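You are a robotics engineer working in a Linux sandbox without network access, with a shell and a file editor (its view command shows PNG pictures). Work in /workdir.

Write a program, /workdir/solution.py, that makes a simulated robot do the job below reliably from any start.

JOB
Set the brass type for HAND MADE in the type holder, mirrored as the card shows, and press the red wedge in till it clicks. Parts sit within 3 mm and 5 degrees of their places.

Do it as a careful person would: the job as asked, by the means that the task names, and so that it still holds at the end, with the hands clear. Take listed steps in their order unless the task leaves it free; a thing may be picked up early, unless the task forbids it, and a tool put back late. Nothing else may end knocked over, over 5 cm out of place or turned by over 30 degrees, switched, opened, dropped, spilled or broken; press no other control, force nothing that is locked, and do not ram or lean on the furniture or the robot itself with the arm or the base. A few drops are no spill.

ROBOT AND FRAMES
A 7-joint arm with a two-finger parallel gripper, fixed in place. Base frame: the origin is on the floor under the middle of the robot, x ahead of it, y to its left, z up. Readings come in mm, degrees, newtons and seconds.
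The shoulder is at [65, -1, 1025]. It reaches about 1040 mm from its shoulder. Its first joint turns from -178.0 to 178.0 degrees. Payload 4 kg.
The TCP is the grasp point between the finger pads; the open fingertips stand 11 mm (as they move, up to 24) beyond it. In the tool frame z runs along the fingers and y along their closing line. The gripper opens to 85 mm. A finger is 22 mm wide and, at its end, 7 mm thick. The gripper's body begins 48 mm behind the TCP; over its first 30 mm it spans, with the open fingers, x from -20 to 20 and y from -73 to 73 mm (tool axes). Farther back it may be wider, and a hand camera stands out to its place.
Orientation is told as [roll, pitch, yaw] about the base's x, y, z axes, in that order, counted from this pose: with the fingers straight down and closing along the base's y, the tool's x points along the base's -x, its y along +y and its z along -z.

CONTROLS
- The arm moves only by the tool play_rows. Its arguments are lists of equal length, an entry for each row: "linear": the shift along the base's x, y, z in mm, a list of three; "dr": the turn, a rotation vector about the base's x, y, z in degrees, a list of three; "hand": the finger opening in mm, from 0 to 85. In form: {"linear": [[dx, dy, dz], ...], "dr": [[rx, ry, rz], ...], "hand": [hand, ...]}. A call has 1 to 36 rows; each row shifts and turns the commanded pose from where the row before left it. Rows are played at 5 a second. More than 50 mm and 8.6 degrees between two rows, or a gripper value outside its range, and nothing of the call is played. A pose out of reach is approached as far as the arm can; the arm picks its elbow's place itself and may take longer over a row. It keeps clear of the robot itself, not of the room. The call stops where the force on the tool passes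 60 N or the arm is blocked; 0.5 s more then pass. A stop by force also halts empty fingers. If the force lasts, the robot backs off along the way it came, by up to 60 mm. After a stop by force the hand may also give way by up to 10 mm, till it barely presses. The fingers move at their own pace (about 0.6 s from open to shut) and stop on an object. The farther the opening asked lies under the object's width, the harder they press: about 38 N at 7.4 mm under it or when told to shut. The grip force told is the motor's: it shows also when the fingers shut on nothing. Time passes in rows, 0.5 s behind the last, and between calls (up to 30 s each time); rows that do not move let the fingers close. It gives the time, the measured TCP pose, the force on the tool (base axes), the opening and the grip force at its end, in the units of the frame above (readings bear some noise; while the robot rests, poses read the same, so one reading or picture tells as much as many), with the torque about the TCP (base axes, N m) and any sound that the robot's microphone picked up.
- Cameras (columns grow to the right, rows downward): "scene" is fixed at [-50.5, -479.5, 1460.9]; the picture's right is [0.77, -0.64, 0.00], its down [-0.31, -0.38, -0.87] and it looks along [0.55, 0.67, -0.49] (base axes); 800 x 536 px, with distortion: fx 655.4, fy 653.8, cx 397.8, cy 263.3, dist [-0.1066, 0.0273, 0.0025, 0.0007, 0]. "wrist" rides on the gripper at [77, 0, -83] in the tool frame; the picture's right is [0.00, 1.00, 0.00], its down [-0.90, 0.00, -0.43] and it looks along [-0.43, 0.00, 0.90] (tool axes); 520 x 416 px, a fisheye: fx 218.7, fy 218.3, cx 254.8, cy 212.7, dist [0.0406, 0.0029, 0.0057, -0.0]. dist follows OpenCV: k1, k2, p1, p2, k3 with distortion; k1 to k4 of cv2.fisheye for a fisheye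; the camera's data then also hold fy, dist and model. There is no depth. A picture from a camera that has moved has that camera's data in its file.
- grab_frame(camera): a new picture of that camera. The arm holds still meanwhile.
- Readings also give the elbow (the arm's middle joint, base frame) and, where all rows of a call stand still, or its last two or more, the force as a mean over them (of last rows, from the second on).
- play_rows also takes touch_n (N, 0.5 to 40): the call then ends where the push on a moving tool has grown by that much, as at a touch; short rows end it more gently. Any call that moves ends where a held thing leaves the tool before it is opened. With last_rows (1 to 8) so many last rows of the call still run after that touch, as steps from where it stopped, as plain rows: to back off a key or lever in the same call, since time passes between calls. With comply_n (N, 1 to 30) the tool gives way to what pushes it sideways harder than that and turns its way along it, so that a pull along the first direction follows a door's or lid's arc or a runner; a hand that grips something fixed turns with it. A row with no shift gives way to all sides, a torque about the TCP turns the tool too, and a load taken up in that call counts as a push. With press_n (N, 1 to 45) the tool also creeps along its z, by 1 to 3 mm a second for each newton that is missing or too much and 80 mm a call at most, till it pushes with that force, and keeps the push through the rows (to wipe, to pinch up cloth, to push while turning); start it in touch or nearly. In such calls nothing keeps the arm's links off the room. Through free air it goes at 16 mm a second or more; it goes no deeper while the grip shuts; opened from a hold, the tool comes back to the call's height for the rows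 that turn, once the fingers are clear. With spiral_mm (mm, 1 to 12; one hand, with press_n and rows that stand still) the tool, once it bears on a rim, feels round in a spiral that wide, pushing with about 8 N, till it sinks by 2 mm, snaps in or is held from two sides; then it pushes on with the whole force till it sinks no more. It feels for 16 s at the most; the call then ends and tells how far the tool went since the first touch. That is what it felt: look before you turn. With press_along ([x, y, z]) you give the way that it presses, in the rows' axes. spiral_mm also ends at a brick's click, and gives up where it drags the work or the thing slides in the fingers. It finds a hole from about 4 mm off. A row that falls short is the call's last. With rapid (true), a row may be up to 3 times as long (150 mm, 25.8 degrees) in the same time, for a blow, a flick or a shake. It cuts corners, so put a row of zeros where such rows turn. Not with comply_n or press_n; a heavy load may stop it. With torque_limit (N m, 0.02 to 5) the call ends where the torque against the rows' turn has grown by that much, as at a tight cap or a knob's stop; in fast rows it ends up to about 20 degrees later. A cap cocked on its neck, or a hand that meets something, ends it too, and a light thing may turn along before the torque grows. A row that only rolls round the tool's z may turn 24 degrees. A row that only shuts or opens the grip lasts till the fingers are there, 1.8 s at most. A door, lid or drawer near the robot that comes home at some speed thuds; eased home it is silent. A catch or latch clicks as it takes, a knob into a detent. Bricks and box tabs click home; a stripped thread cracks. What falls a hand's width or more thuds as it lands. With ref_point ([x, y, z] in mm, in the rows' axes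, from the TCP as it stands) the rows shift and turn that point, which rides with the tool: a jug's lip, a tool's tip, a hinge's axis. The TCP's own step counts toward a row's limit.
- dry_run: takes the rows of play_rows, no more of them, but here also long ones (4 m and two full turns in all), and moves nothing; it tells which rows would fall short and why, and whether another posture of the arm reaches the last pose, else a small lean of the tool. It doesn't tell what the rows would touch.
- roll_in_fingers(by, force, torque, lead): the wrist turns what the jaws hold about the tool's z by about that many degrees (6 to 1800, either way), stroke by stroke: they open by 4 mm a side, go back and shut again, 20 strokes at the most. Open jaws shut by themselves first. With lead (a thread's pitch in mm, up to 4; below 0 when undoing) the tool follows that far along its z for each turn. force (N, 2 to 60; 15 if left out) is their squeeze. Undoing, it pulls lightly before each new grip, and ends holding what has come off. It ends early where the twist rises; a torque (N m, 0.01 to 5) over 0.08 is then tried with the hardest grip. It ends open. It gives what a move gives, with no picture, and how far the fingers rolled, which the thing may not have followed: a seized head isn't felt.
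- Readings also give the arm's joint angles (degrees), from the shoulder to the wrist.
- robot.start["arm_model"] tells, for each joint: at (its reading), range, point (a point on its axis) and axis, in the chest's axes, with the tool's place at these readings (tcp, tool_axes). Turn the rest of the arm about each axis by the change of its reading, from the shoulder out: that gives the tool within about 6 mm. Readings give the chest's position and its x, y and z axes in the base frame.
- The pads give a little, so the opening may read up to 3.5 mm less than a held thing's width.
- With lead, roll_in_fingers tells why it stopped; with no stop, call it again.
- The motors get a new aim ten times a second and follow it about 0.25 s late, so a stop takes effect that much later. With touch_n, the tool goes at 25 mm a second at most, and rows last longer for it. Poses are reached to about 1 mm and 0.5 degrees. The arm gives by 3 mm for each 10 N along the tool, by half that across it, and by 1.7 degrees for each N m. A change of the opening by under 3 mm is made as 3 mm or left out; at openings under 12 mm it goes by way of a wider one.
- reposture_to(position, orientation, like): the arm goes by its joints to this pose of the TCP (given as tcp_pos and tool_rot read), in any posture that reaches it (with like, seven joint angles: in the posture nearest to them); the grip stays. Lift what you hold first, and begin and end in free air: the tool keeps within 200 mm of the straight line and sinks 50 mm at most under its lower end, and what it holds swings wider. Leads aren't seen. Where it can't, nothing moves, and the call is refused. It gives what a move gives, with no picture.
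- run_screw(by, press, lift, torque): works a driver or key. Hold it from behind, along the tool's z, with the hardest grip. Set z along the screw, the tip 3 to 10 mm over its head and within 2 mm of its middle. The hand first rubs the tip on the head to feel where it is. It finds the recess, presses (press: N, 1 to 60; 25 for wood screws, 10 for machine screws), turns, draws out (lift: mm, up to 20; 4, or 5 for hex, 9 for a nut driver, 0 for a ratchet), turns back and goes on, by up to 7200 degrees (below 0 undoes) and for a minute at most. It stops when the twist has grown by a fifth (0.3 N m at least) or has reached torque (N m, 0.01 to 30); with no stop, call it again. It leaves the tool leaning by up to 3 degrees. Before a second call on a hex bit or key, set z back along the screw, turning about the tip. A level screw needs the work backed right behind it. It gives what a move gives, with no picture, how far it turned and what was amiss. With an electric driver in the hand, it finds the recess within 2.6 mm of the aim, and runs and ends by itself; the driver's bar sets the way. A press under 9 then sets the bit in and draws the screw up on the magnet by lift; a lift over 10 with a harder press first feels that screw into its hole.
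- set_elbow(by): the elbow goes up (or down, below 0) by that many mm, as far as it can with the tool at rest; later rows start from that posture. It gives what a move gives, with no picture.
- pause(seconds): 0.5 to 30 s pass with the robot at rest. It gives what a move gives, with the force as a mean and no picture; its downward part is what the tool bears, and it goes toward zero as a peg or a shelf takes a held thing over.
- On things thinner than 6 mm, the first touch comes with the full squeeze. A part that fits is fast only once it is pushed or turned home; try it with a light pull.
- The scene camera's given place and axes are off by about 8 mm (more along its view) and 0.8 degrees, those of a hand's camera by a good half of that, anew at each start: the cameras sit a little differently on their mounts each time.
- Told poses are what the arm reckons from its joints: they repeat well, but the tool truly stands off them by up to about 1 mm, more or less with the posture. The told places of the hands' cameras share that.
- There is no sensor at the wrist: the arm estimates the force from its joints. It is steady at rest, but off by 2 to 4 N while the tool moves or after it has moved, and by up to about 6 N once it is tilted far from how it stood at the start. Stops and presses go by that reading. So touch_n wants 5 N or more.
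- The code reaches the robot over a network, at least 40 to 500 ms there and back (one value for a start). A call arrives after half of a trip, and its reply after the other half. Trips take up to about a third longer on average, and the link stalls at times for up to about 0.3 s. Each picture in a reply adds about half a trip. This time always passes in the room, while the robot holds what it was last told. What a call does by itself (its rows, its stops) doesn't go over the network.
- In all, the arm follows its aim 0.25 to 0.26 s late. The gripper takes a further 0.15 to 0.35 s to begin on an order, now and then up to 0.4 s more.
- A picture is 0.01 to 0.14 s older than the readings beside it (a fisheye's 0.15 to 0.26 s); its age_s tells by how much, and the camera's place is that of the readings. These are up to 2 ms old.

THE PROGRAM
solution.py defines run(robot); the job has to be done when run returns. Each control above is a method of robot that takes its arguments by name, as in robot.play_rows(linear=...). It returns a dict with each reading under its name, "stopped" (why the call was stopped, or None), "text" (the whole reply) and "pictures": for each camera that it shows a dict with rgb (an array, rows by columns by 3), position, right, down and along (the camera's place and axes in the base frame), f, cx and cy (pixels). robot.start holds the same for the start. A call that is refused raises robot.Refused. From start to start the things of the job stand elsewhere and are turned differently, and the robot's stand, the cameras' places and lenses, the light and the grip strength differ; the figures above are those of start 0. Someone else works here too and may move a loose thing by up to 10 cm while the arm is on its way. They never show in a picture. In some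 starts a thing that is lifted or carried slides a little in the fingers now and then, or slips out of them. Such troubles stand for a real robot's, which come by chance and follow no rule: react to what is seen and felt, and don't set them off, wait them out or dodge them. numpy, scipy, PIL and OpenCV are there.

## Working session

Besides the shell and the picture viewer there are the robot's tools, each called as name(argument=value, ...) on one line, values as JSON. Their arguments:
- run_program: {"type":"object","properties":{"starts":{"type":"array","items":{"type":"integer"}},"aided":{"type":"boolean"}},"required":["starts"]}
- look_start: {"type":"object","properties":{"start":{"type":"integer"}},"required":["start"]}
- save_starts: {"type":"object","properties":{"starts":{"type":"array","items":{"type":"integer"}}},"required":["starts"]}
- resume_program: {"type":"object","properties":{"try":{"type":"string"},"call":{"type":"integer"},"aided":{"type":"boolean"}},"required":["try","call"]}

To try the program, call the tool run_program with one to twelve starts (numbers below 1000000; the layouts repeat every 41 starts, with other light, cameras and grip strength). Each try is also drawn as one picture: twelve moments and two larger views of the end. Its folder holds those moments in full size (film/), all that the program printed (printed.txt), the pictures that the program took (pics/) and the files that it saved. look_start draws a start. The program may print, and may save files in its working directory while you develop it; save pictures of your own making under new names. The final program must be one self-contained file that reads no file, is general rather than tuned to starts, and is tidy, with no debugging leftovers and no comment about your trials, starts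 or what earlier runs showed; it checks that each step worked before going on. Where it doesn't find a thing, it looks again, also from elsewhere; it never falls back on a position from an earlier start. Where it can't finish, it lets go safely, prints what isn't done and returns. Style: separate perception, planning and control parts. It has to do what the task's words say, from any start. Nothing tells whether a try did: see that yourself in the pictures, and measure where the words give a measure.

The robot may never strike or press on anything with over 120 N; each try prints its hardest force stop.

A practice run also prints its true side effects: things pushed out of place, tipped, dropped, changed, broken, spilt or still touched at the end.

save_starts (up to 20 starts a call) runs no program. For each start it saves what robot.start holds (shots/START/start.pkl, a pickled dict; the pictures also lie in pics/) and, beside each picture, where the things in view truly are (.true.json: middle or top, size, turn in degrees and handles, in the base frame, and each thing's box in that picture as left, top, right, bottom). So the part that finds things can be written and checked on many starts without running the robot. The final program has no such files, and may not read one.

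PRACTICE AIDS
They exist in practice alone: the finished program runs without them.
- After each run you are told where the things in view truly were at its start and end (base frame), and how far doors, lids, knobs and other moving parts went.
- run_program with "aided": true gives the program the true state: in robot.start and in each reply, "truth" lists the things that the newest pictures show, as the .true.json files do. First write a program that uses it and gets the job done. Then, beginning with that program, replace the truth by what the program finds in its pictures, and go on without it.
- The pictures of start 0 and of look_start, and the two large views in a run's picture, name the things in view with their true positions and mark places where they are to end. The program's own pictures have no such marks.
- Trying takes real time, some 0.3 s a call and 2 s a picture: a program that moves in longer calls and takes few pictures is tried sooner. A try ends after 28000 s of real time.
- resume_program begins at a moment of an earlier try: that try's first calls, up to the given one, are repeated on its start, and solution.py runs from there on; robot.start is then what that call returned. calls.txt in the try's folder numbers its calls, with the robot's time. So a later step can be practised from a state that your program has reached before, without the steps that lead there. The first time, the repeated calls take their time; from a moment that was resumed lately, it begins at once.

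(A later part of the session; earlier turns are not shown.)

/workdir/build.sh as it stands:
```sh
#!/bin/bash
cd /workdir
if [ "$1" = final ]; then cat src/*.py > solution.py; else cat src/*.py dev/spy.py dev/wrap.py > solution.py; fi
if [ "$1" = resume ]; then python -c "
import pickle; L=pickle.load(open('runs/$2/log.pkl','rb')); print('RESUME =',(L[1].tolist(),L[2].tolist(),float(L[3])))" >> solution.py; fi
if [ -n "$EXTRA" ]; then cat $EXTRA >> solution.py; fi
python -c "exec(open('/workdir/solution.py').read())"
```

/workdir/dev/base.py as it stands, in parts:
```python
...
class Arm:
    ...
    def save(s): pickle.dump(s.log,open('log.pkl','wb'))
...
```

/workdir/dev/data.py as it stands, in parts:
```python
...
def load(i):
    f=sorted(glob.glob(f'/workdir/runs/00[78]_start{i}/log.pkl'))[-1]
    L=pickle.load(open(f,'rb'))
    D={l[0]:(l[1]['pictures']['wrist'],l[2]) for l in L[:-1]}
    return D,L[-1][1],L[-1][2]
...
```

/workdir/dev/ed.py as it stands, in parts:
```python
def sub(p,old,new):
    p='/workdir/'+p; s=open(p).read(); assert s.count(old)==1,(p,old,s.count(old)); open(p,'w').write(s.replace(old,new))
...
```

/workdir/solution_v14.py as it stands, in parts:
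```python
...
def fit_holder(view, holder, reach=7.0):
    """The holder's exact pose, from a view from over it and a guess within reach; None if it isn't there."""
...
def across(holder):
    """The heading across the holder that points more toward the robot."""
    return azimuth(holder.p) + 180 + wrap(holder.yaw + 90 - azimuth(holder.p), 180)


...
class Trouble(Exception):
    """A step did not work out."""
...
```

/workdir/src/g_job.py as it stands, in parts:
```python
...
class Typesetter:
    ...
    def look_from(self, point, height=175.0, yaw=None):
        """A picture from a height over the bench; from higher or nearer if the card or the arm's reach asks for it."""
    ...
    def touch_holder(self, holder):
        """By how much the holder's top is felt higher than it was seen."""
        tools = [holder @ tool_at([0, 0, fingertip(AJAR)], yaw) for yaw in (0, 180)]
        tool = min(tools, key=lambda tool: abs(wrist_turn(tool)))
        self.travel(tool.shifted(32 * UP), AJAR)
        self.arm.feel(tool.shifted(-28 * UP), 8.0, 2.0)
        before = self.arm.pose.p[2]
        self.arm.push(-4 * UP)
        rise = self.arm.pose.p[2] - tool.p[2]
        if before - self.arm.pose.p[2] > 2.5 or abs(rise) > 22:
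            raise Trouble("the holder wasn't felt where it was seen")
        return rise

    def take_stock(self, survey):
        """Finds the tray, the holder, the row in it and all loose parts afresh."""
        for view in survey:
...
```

View /workdir/runs/049_start463/film.png

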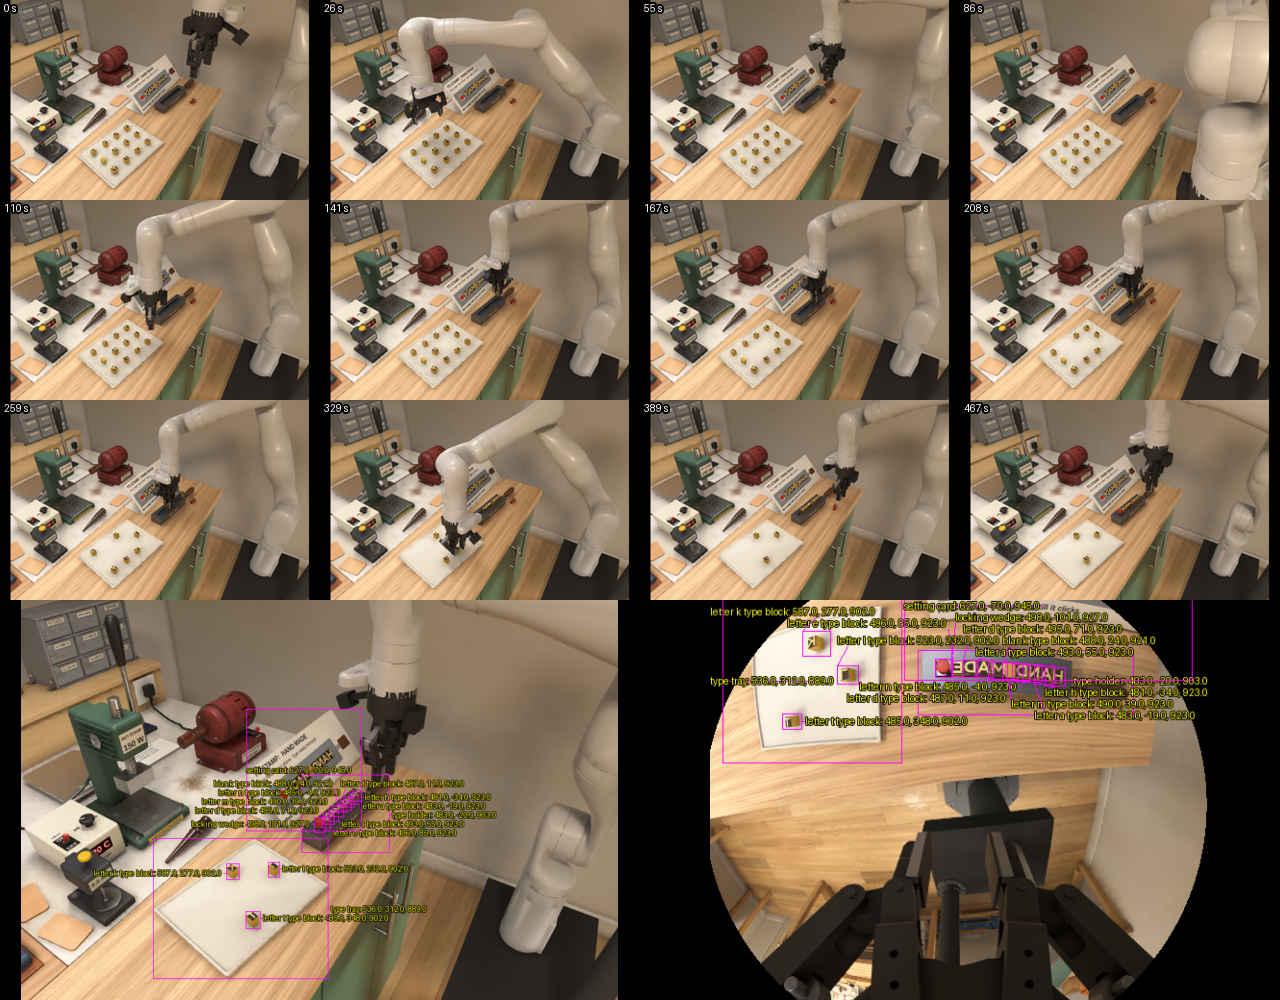

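```bash
cd /workdir && ls runs/049_start463 runs/049_start463/pics | head -60; head -45 runs/049_start463/calls.txt | cut -c1-200; for s in 441 474; do echo == $s; grep -n -i "left the tool\|thud\|stopped" runs/049_start$s/calls.txt | cut -c1-220 | head -30; done
```

```text
runs/049_start463:
calls.txt
film
film.png
pics
printed.txt
solution.py

runs/049_start463/pics:
000_scene.json
000_scene.png
000_wrist.json
000_wrist.png
002_wrist.json
002_wrist.png
005_wrist.json
005_wrist.png
007_wrist.json
007_wrist.png
010_wrist.json
010_wrist.png
012_wrist.json
012_wrist.png
018_wrist.json
018_wrist.png
020_wrist.json
020_wrist.png
023_wrist.json
023_wrist.png
025_wrist.json
025_wrist.png
027_wrist.json
027_wrist.png
030_wrist.json
030_wrist.png
033_wrist.json
033_wrist.png
040_wrist.json
040_wrist.png
042_wrist.json
042_wrist.png
049_wrist.json
049_wrist.png
051_wrist.json
051_wrist.png
054_wrist.json
054_wrist.png
056_wrist.json
056_wrist.png
059_wrist.json
059_wrist.png
062_wrist.json
062_wrist.png
064_wrist.json
064_wrist.png
066_wrist.json
066_wrist.png
069_wrist.json
069_wrist.png
071_wrist.json
1 3.2 s play_rows
2 3.4 s grab_frame
3 5.7 s play_rows
4 5.9 s grab_frame
5 8.2 s play_rows
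6 8.4 s grab_frame
7 10.8 s play_rows
8 10.9 s grab_frame
9 13.3 s play_rows
10 13.4 s grab_frame
11 19.1 s play_rows
12 25.6 s play_rows
13 26.7 s play_rows
14 26.9 s grab_frame
15 29.4 s play_rows
16 29.6 s grab_frame
17 32.1 s play_rows
18 32.3 s grab_frame
19 34.0 s play_rows
20 34.2 s grab_frame
21 36.8 s play_rows
22 36.9 s grab_frame
23 39.5 s play_rows
24 39.6 s grab_frame
25 54.8 s play_rows
26 55.0 s grab_frame
27 58.8 s play_rows
28 64.1 s play_rows
29 65.6 s play_rows
30 71.3 s play_rows
31 71.5 s grab_frame
32 75.1 s play_rows
33 75.3 s grab_frame
34 76.7 s play_rows
35 79.2 s play_rows
36 80.7 s reposture_to
37 86.4 s play_rows
38 86.6 s grab_frame
39 88.9 s play_rows
40 89.1 s grab_frame
41 91.4 s play_rows
42 91.6 s grab_frame
43 93.9 s play_rows
44 94.1 s grab_frame
45 96.6 s play_rows
== 441
== 474
```

```bash
cd /workdir && python - <<'E'
from PIL import Image, ImageDraw
import json
d='runs/049_start463/pics/'
names=['025','027','030','033','040','042','049','051']
W=Image.new('RGB',(520*4,416*2))
for i,n in enumerate(names):
    im=Image.open(d+n+'_wrist.png').convert('RGB'); j=json.load(open(d+n+'_wrist.json'))
    ImageDraw.Draw(im).text((5,5),n+' '+str([round(v) for v in j['position']]),fill=(255,255,0))
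    W.paste(im,(520*(i%4),416*(i//4)))
W.resize((1664,666)).save('/tmp/m463.png')
E
sed -n 20,80p runs/049_start463/calls.txt | tr '\n' ';'; ls runs/049_start463/film
```

```text
20 34.2 s grab_frame;21 36.8 s play_rows;22 36.9 s grab_frame;23 39.5 s play_rows;24 39.6 s grab_frame;25 54.8 s play_rows;26 55.0 s grab_frame;27 58.8 s play_rows;28 64.1 s play_rows;29 65.6 s play_rows;30 71.3 s play_rows;31 71.5 s grab_frame;32 75.1 s play_rows;33 75.3 s grab_frame;34 76.7 s play_rows;35 79.2 s play_rows;36 80.7 s reposture_to;37 86.4 s play_rows;38 86.6 s grab_frame;39 88.9 s play_rows;40 89.1 s grab_frame;41 91.4 s play_rows;42 91.6 s grab_frame;43 93.9 s play_rows;44 94.1 s grab_frame;45 96.6 s play_rows;46 96.8 s grab_frame;47 103.4 s play_rows;48 103.6 s grab_frame;49 105.7 s play_rows;50 105.8 s grab_frame;51 107.6 s play_rows;52 107.7 s grab_frame;53 110.2 s play_rows;54 110.4 s grab_frame;55 112.3 s play_rows;56 112.5 s grab_frame;57 119.5 s play_rows;58 119.7 s grab_frame;59 121.6 s play_rows;60 121.8 s grab_frame;61 123.8 s play_rows;62 123.9 s grab_frame;63 126.2 s dry_run;64 130.0 s play_rows;65 130.2 s grab_frame;66 131.4 s play_rows;67 133.7 s play_rows;68 135.3 s play_rows;69 139.2 s play_rows;70 139.4 s grab_frame;71 141.0 s play_rows;72 143.9 s play_rows;73 145.6 s play_rows;74 147.3 s play_rows;75 148.9 s play_rows;76 149.1 s grab_frame;77 149.3 s dry_run;78 153.0 s play_rows;79 153.2 s grab_frame;80 154.4 s play_rows;00_0s.png
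01_26s.png
02_55s.png
03_86s.png
04_110s.png
05_141s.png
06_167s.png
07_208s.png
08_259s.png
09_329s.png
10_389s.png
11_467s.png
```

View /tmp/m463.png

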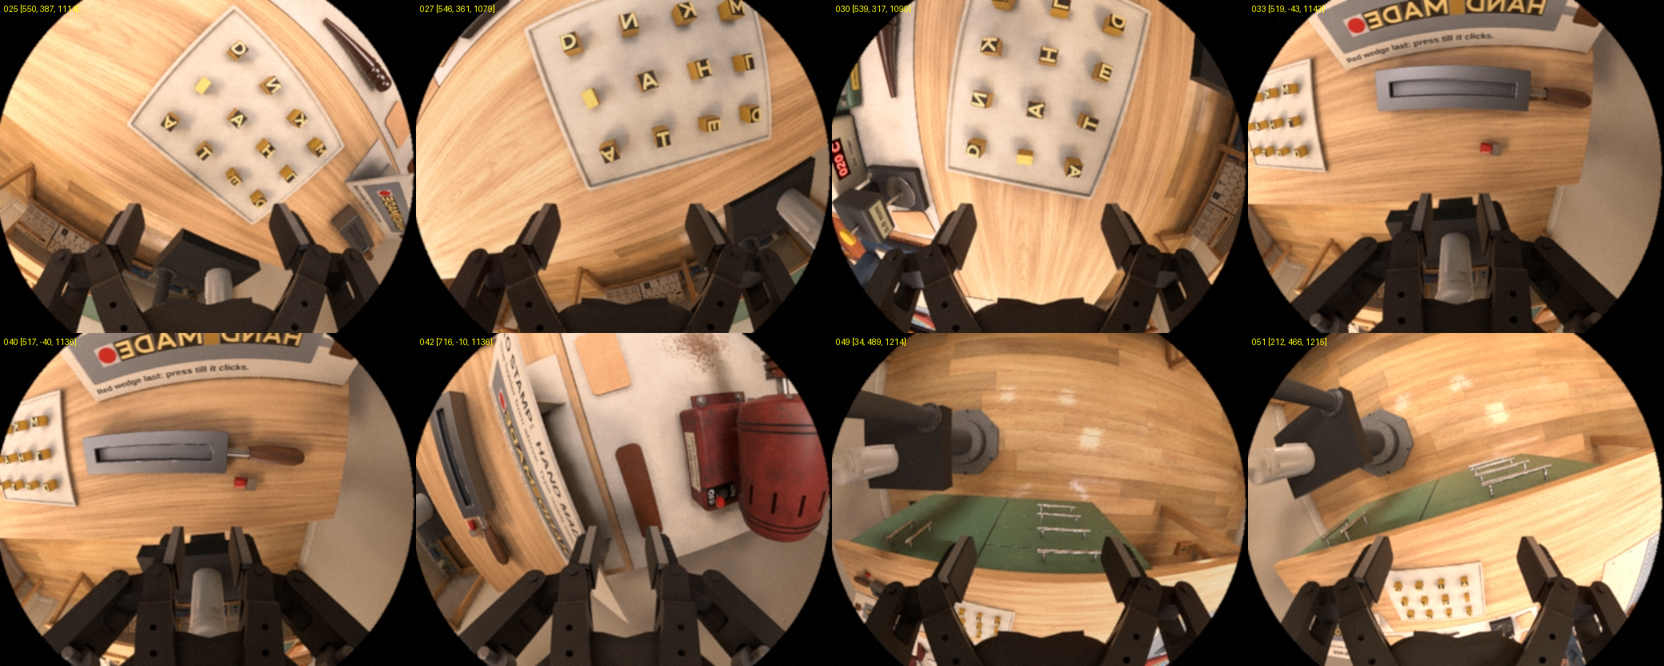

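```bash
cd /workdir && cat > solution.py <<'E'
def run(robot):
    r = robot.grab_frame(camera="scene")
    print("tcp", robot.start["tcp_pos"], "force", robot.start["ft_force"])
    for t in r["truth"]:
        if "holder" in str(t):
            print(t)
E
```

```text
(no output)
```

resume_program(try="049_start463", call=27, aided=true)

```text
start 463: the program ran to its end; ended at 59 s after 1 calls; force stops 0; side effects: none; picture: runs/050_start463/film.png
truly, at the start (base frame, mm): type holder middle [514.0, -94.0, 903.0], turned -96.0 degrees; letter h type block middle [532.0, 285.0, 902.0], turned -96.0 degrees; letter a type block middle [494.0, 401.0, 902.0], turned 85.0 degrees; letter n type block middle [596.0, 330.0, 902.0], turned -103.0 degrees; letter d type block middle [468.0, 241.0, 902.0], turned -97.0 degrees; blank type block middle [549.0, 392.0, 900.0], turned -94.0 degrees; letter m type block middle [578.0, 223.0, 902.0], turned -102.0 degrees; letter a type block middle [540.0, 339.0, 902.0], turned -95.0 degrees; letter d type block middle [604.0, 383.0, 902.0], turned 78.0 degrees; letter e type block middle [476.0, 294.0, 902.0], turned -11.0 degrees; locking wedge middle [429.0, -87.0, 893.0], turned 80.0 degrees; letter l type block middle [523.0, 232.0, 902.0], turned 83.0 degrees; letter t type block middle [485.0, 348.0, 902.0], turned -102.0 degrees; type tray middle [536.0, 312.0, 889.0], turned -99.0 degrees; letter k type block middle [587.0, 277.0, 902.0], turned -95.0 degrees
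truly, at the end (base frame, mm): type holder middle [514.0, -94.0, 903.0], turned -96.0 degrees; letter h type block middle [532.0, 285.0, 902.0], turned -96.0 degrees; letter a type block middle [494.0, 401.0, 902.0], turned 85.0 degrees; letter n type block middle [596.0, 330.0, 902.0], turned -103.0 degrees; letter d type block middle [468.0, 241.0, 902.0], turned -97.0 degrees; blank type block middle [549.0, 392.0, 900.0], turned -94.0 degrees; letter m type block middle [578.0, 223.0, 902.0], turned -102.0 degrees; letter a type block middle [540.0, 339.0, 902.0], turned -95.0 degrees; letter d type block middle [604.0, 383.0, 902.0], turned 78.0 degrees; letter e type block middle [476.0, 294.0, 902.0], turned -11.0 degrees; locking wedge middle [429.0, -87.0, 893.0], turned 80.0 degrees; setting card middle [627.0, -70.0, 945.0], turned -90.0 degrees; luggage tag blank middle [735.0, 80.0, 887.0], turned 2.0 degrees; letter l type block middle [523.0, 232.0, 902.0], turned 83.0 degrees; burnisher switch middle [827.0, -125.0, 956.0], turned to -0.0 degrees (shut 0.0, open 50.0); letter k type block middle [587.0, 277.0, 902.0], turned -95.0 degrees
truly, parts that move: gauge lift key slides from 0 (shut) to 16 (open) mm: -0 at the start, -0 to -0 on the way, -0 at the end; burnisher switch turns from 0 (shut) to 50 (open) degrees: -0 at the start, -0 to -0 on the way, -0 at the end; burnishing wheel turns from 0 (shut) to 360 (open) degrees: 0 at the start, 0 to 0 on the way, 0 at the end; hot stamping press ram slides from 0 (shut) to 65 (open) mm: -0 at the start, -0 to -0 on the way, -0 at the end; gauge foot slides from 0 (shut) to 16 (open) mm: -0 at the start, -0 to -0 on the way, -0 at the end
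tcp [520.0, -40.3, 983.3] force [0.8, -1.2, 0.2]
{'name': 'type holder', 'centre': [514.0, -94.0, 903.0], 'size': [298.0, 52.0, 36.0], 'yaw': -96.0, 'tilt': 0, 'foot_top_z': [885.0, 921.0]}
```

```bash
cd /workdir && cp solution_v14.py solution.py && md5sum solution.py runs/049_start463/solution.py
```

```text
6c17f1fb1acc103424240fd53ec52b06  solution.py
6c17f1fb1acc103424240fd53ec52b06  runs/049_start463/solution.py
```

```bash
cd /workdir && cat > solution.py <<'E'
def run(robot):
    r = robot.grab_frame(camera="scene")
    print("tcp", robot.start["tcp_pos"], "force", robot.start["ft_force"], robot.start.get("text", "")[:200])
    for t in r["truth"]:
        if "holder" in str(t):
            print(t)
E
```

```text
(no output)
```

resume_program(try="049_start463", call=29, aided=true)

```text
start 463: the program ran to its end; ended at 66 s after 1 calls; force stops 0; side effects: type holder is still touched; picture: runs/051_start463/film.png
truly, at the start (base frame, mm): type holder middle [514.0, -94.0, 903.0], turned -96.0 degrees; letter h type block middle [532.0, 285.0, 902.0], turned -96.0 degrees; letter a type block middle [494.0, 401.0, 902.0], turned 85.0 degrees; letter n type block middle [596.0, 330.0, 902.0], turned -103.0 degrees; letter d type block middle [468.0, 241.0, 902.0], turned -97.0 degrees; blank type block middle [549.0, 392.0, 900.0], turned -94.0 degrees; letter m type block middle [578.0, 223.0, 902.0], turned -102.0 degrees; letter a type block middle [540.0, 339.0, 902.0], turned -95.0 degrees; letter d type block middle [604.0, 383.0, 902.0], turned 78.0 degrees; letter e type block middle [476.0, 294.0, 902.0], turned -11.0 degrees; locking wedge middle [429.0, -87.0, 893.0], turned 80.0 degrees; letter l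 type block middle [523.0, 232.0, 902.0], turned 83.0 degrees; letter t type block middle [485.0, 348.0, 902.0], turned -102.0 degrees; type tray middle [536.0, 312.0, 889.0], turned -99.0 degrees; letter k type block middle [587.0, 277.0, 902.0], turned -95.0 degrees
truly, at the end (base frame, mm): type holder middle [483.0, -20.0, 903.0], turned -97.0 degrees; letter h type block middle [532.0, 285.0, 902.0], turned -96.0 degrees; letter a type block middle [494.0, 401.0, 902.0], turned 85.0 degrees; letter n type block middle [596.0, 330.0, 902.0], turned -103.0 degrees; letter d type block middle [468.0, 241.0, 902.0], turned -97.0 degrees; blank type block middle [549.0, 392.0, 900.0], turned -94.0 degrees; letter m type block middle [578.0, 223.0, 902.0], turned -102.0 degrees; letter a type block middle [540.0, 339.0, 902.0], turned -95.0 degrees; letter d type block middle [604.0, 383.0, 902.0], turned 78.0 degrees; letter e type block middle [476.0, 294.0, 902.0], turned -11.0 degrees; locking wedge middle [429.0, -87.0, 893.0], turned 80.0 degrees; setting card middle [627.0, -70.0, 945.0], turned -90.0 degrees; luggage tag blank middle [735.0, 80.0, 887.0], turned 2.0 degrees; letter l type block middle [523.0, 232.0, 902.0], turned 83.0 degrees; burnisher switch middle [827.0, -125.0, 956.0], turned to -0.0 degrees (shut 0.0, open 50.0); letter k type block middle [587.0, 277.0, 902.0], turned -95.0 degrees
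truly, parts that move: burnisher switch turns from 0 (shut) to 50 (open) degrees: -0 at the start, -0 to -0 on the way, -0 at the end
tcp [520.9, -40.2, 944.6] force [-0.1, 0.7, 6.7] clock: 65.6
tcp_pos: [520.9, -40.2, 944.6]
tool_rot: [-0.2, 0.0, -96.4]
ft_force: [-0.1, 0.7, 6.7]
mean force: [-0.2, 0.51, 6.66]
moment: [-0.02, 0.39, -0.04]
grip_width: 31.9
grip_force: 1.5
joint an
{'name': 'type holder', 'centre': [483.0, -20.0, 903.0], 'size': [298.0, 52.0, 36.0], 'yaw': -97.0, 'tilt': 0, 'foot_top_z': [885.0, 921.0]}
```

```bash
cd /workdir && cp solution_v14.py solution.py && md5sum solution.py
```

```text
6c17f1fb1acc103424240fd53ec52b06  solution.py
```

```bash
cd /workdir && grep -n "def fit_holder" -A48 src/b_view.py; cat dev/ed.py
```

```text
621:def fit_holder(view, holder, reach=7.0):
622-    """The holder's exact pose, from a view from over it and a guess within reach; None if it isn't there."""
623-    for reach in (reach, 3.0, 2.0):
624-        edges = holder_edges(view, holder, reach)
625-        if len(edges) < 8:
626-            return None
627-        point, normal, offset = map(np.array, zip(*edges))
628-        terms = np.column_stack([normal[:, :2], np.cross(point, normal)[:, 2] * np.pi / 180, np.ones(len(edges))])
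629-        x = least_squares(lambda x: np.append(terms @ x - offset, 0.02 * x), np.zeros(4), loss="soft_l1", f_scale=0.3).x
630-        holder = holder @ Pose.level([x[0], x[1], 0], x[2])
631-    agree = normal[np.abs(terms @ x - offset) < 0.7 + 0.8 * np.abs(normal[:, 0])]     # the ends are seen aslant
632-    sides, ends = min(np.sum(agree[:, 1] > 0.5), np.sum(agree[:, 1] < -0.5)), np.sum(np.abs(agree[:, 0]) > 0.5)
633-    return holder if sides >= 3 and ends >= 2 and len(agree) > 0.7 * len(edges) and abs(x[3]) < 1.5 else None
634-
635-
636-# ---------------------------------------------------------------- calibration
637-
638-def bench_height(views):
639-    """The bench's height to about a centimetre, from where the views of the things on it agree best."""
640-    def detail(image):
641-        return cv2.GaussianBlur(image, (0, 0), 2) - cv2.GaussianBlur(image, (0, 0), 10)
642-
643-    images = [np.dstack([np.clip(detail(brass(view)) - 0.08, 0, 0.3), np.tanh(detail(view.warmth) / 0.15)])
644-              for view in views]
645-    angles = [azimuth(view.camera.p) for view in views]
646-    rays = np.array([heading(angle) for angle in np.arange(min(angles) - 12, max(angles) + 12, 0.6)])
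647-    ring = rays * np.arange(330.0, 800.0, 6.0)[:, None, None]
648-
649-    def agreement(z):
650-        points = ring + at_height(SHOULDER, z)
651-        samples = np.array([view.sample(image, points) * (view.sees(points) & (view.slant(points) < 56))[..., None]
652-                            for view, image in zip(views, images)])
653-        return np.sum((samples.sum(0) ** 2).sum((0, 1)) / ((samples ** 2).sum((0, 1, 2)) + 1e-9))
654-
655-    return float(max(views[0].camera.p[2] - np.geomspace(200, 460, 56), key=agreement)) - BODY_HEIGHT / 2
656-
657-
658-def letter_sightings(views, tray):
659-    """(view index, letter index, pixel) for the letters on the tray that at least three views show."""
660-    letters = []
661-    for v, view in enumerate(views):
662-        for spot in colour_spots(view, tray.p[2] + 11, brass, 40.0):
663-            if not on_tray(tray, spot) or not showing([view], spot):
664-                continue
665-            block = read_block([view], at_height(spot, tray.p[2]))
666-            if block.kind == BLANK or block.score < 0.6:
667-                continue
668-            face = block.pose.out([0, 0, FACE_HEIGHT])
669-            same = [seen for kind, place, seen in letters if kind == block.kind and apart(place, face) < 25]
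def sub(p,old,new):
    p='/workdir/'+p; s=open(p).read(); assert s.count(old)==1,(p,old,s.count(old)); open(p,'w').write(s.replace(old,new))
def cut(p,a,b,new):
    p='/workdir/'+p; s=open(p).read(); i=s.index(a); j=s.index(b,i) if b else len(s); open(p,'w').write(s[:i]+new+s[j:])
```

```bash
cd /workdir && python - <<'E'
from PIL import Image, ImageDraw
import glob,os,re
rows=[]
for s in (441,474):
    fs=sorted(glob.glob(f'runs/049_start{s}/film/*.png'))
    print(s,[os.path.basename(f) for f in fs])
    L=open(f'runs/049_start{s}/calls.txt').read().splitlines()
    print([l for l in L if 'reposture' in l])
E
```

```text
441 ['00_0s.png', '01_29s.png', '02_67s.png', '03_102s.png', '04_132s.png', '05_172s.png', '06_210s.png', '07_266s.png', '08_333s.png', '09_416s.png', '10_515s.png', '11_618s.png']
[]
474 ['00_0s.png', '01_27s.png', '02_58s.png', '03_91s.png', '04_118s.png', '05_157s.png', '06_185s.png', '07_233s.png', '08_294s.png', '09_371s.png', '10_436s.png', '11_523s.png']
[]
```

View /workdir/runs/049_start441/film.png

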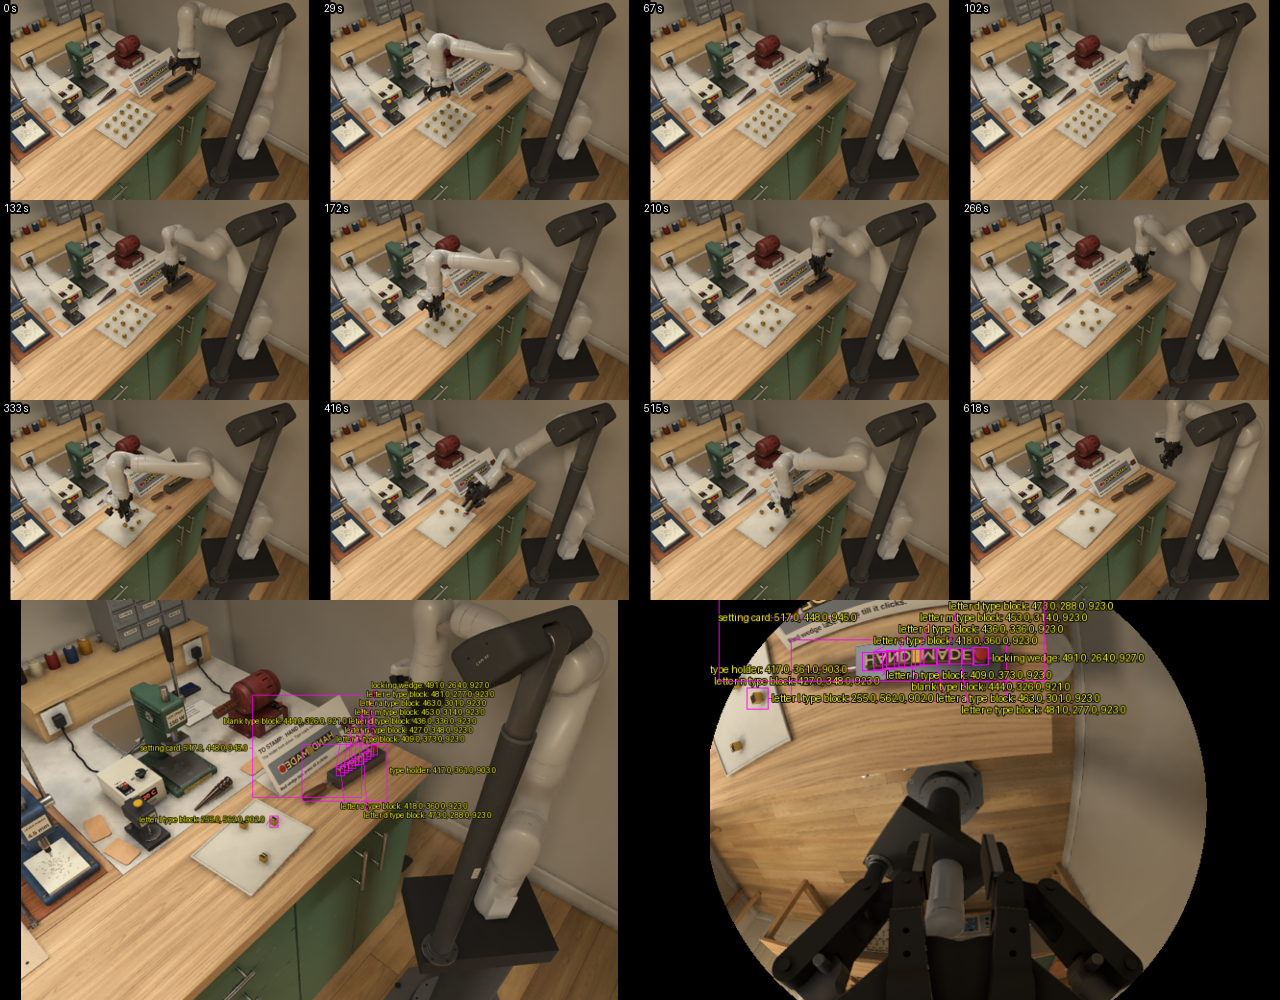

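```bash
cd /workdir && PYTHONPATH=dev python - <<'E'
from ed import sub
sub('src/g_job.py','''            raise Trouble("the holder wasn't felt where it was seen")
        return rise
''','''            raise Trouble("the holder wasn't felt where it was seen")
        if fit_holder(self.look_from(holder.p, 250, across(holder)), holder) is None:
            raise Trouble("the holder didn't stay in place while it was felt")
        return rise
''')
E
./build.sh final && md5sum solution.py && diff solution.py solution_v14.py; cp solution.py solution_v15.py; mkdir -p src_bak6 && cp src/* src_bak6/; python -c "
print([(s,s%41) for s in (485,496,507,518,529,540,551,562,573,584,595,606)])"
```

```text
6a84b810c36f40b4025a44bd846a8453  solution.py
1632,1633d1631
<         if fit_holder(self.look_from(holder.p, 250, across(holder)), holder) is None:
<             raise Trouble("the holder didn't stay in place while it was felt")
[(485, 34), (496, 4), (507, 15), (518, 26), (529, 37), (540, 7), (551, 18), (562, 29), (573, 40), (584, 10), (595, 21), (606, 32)]
```

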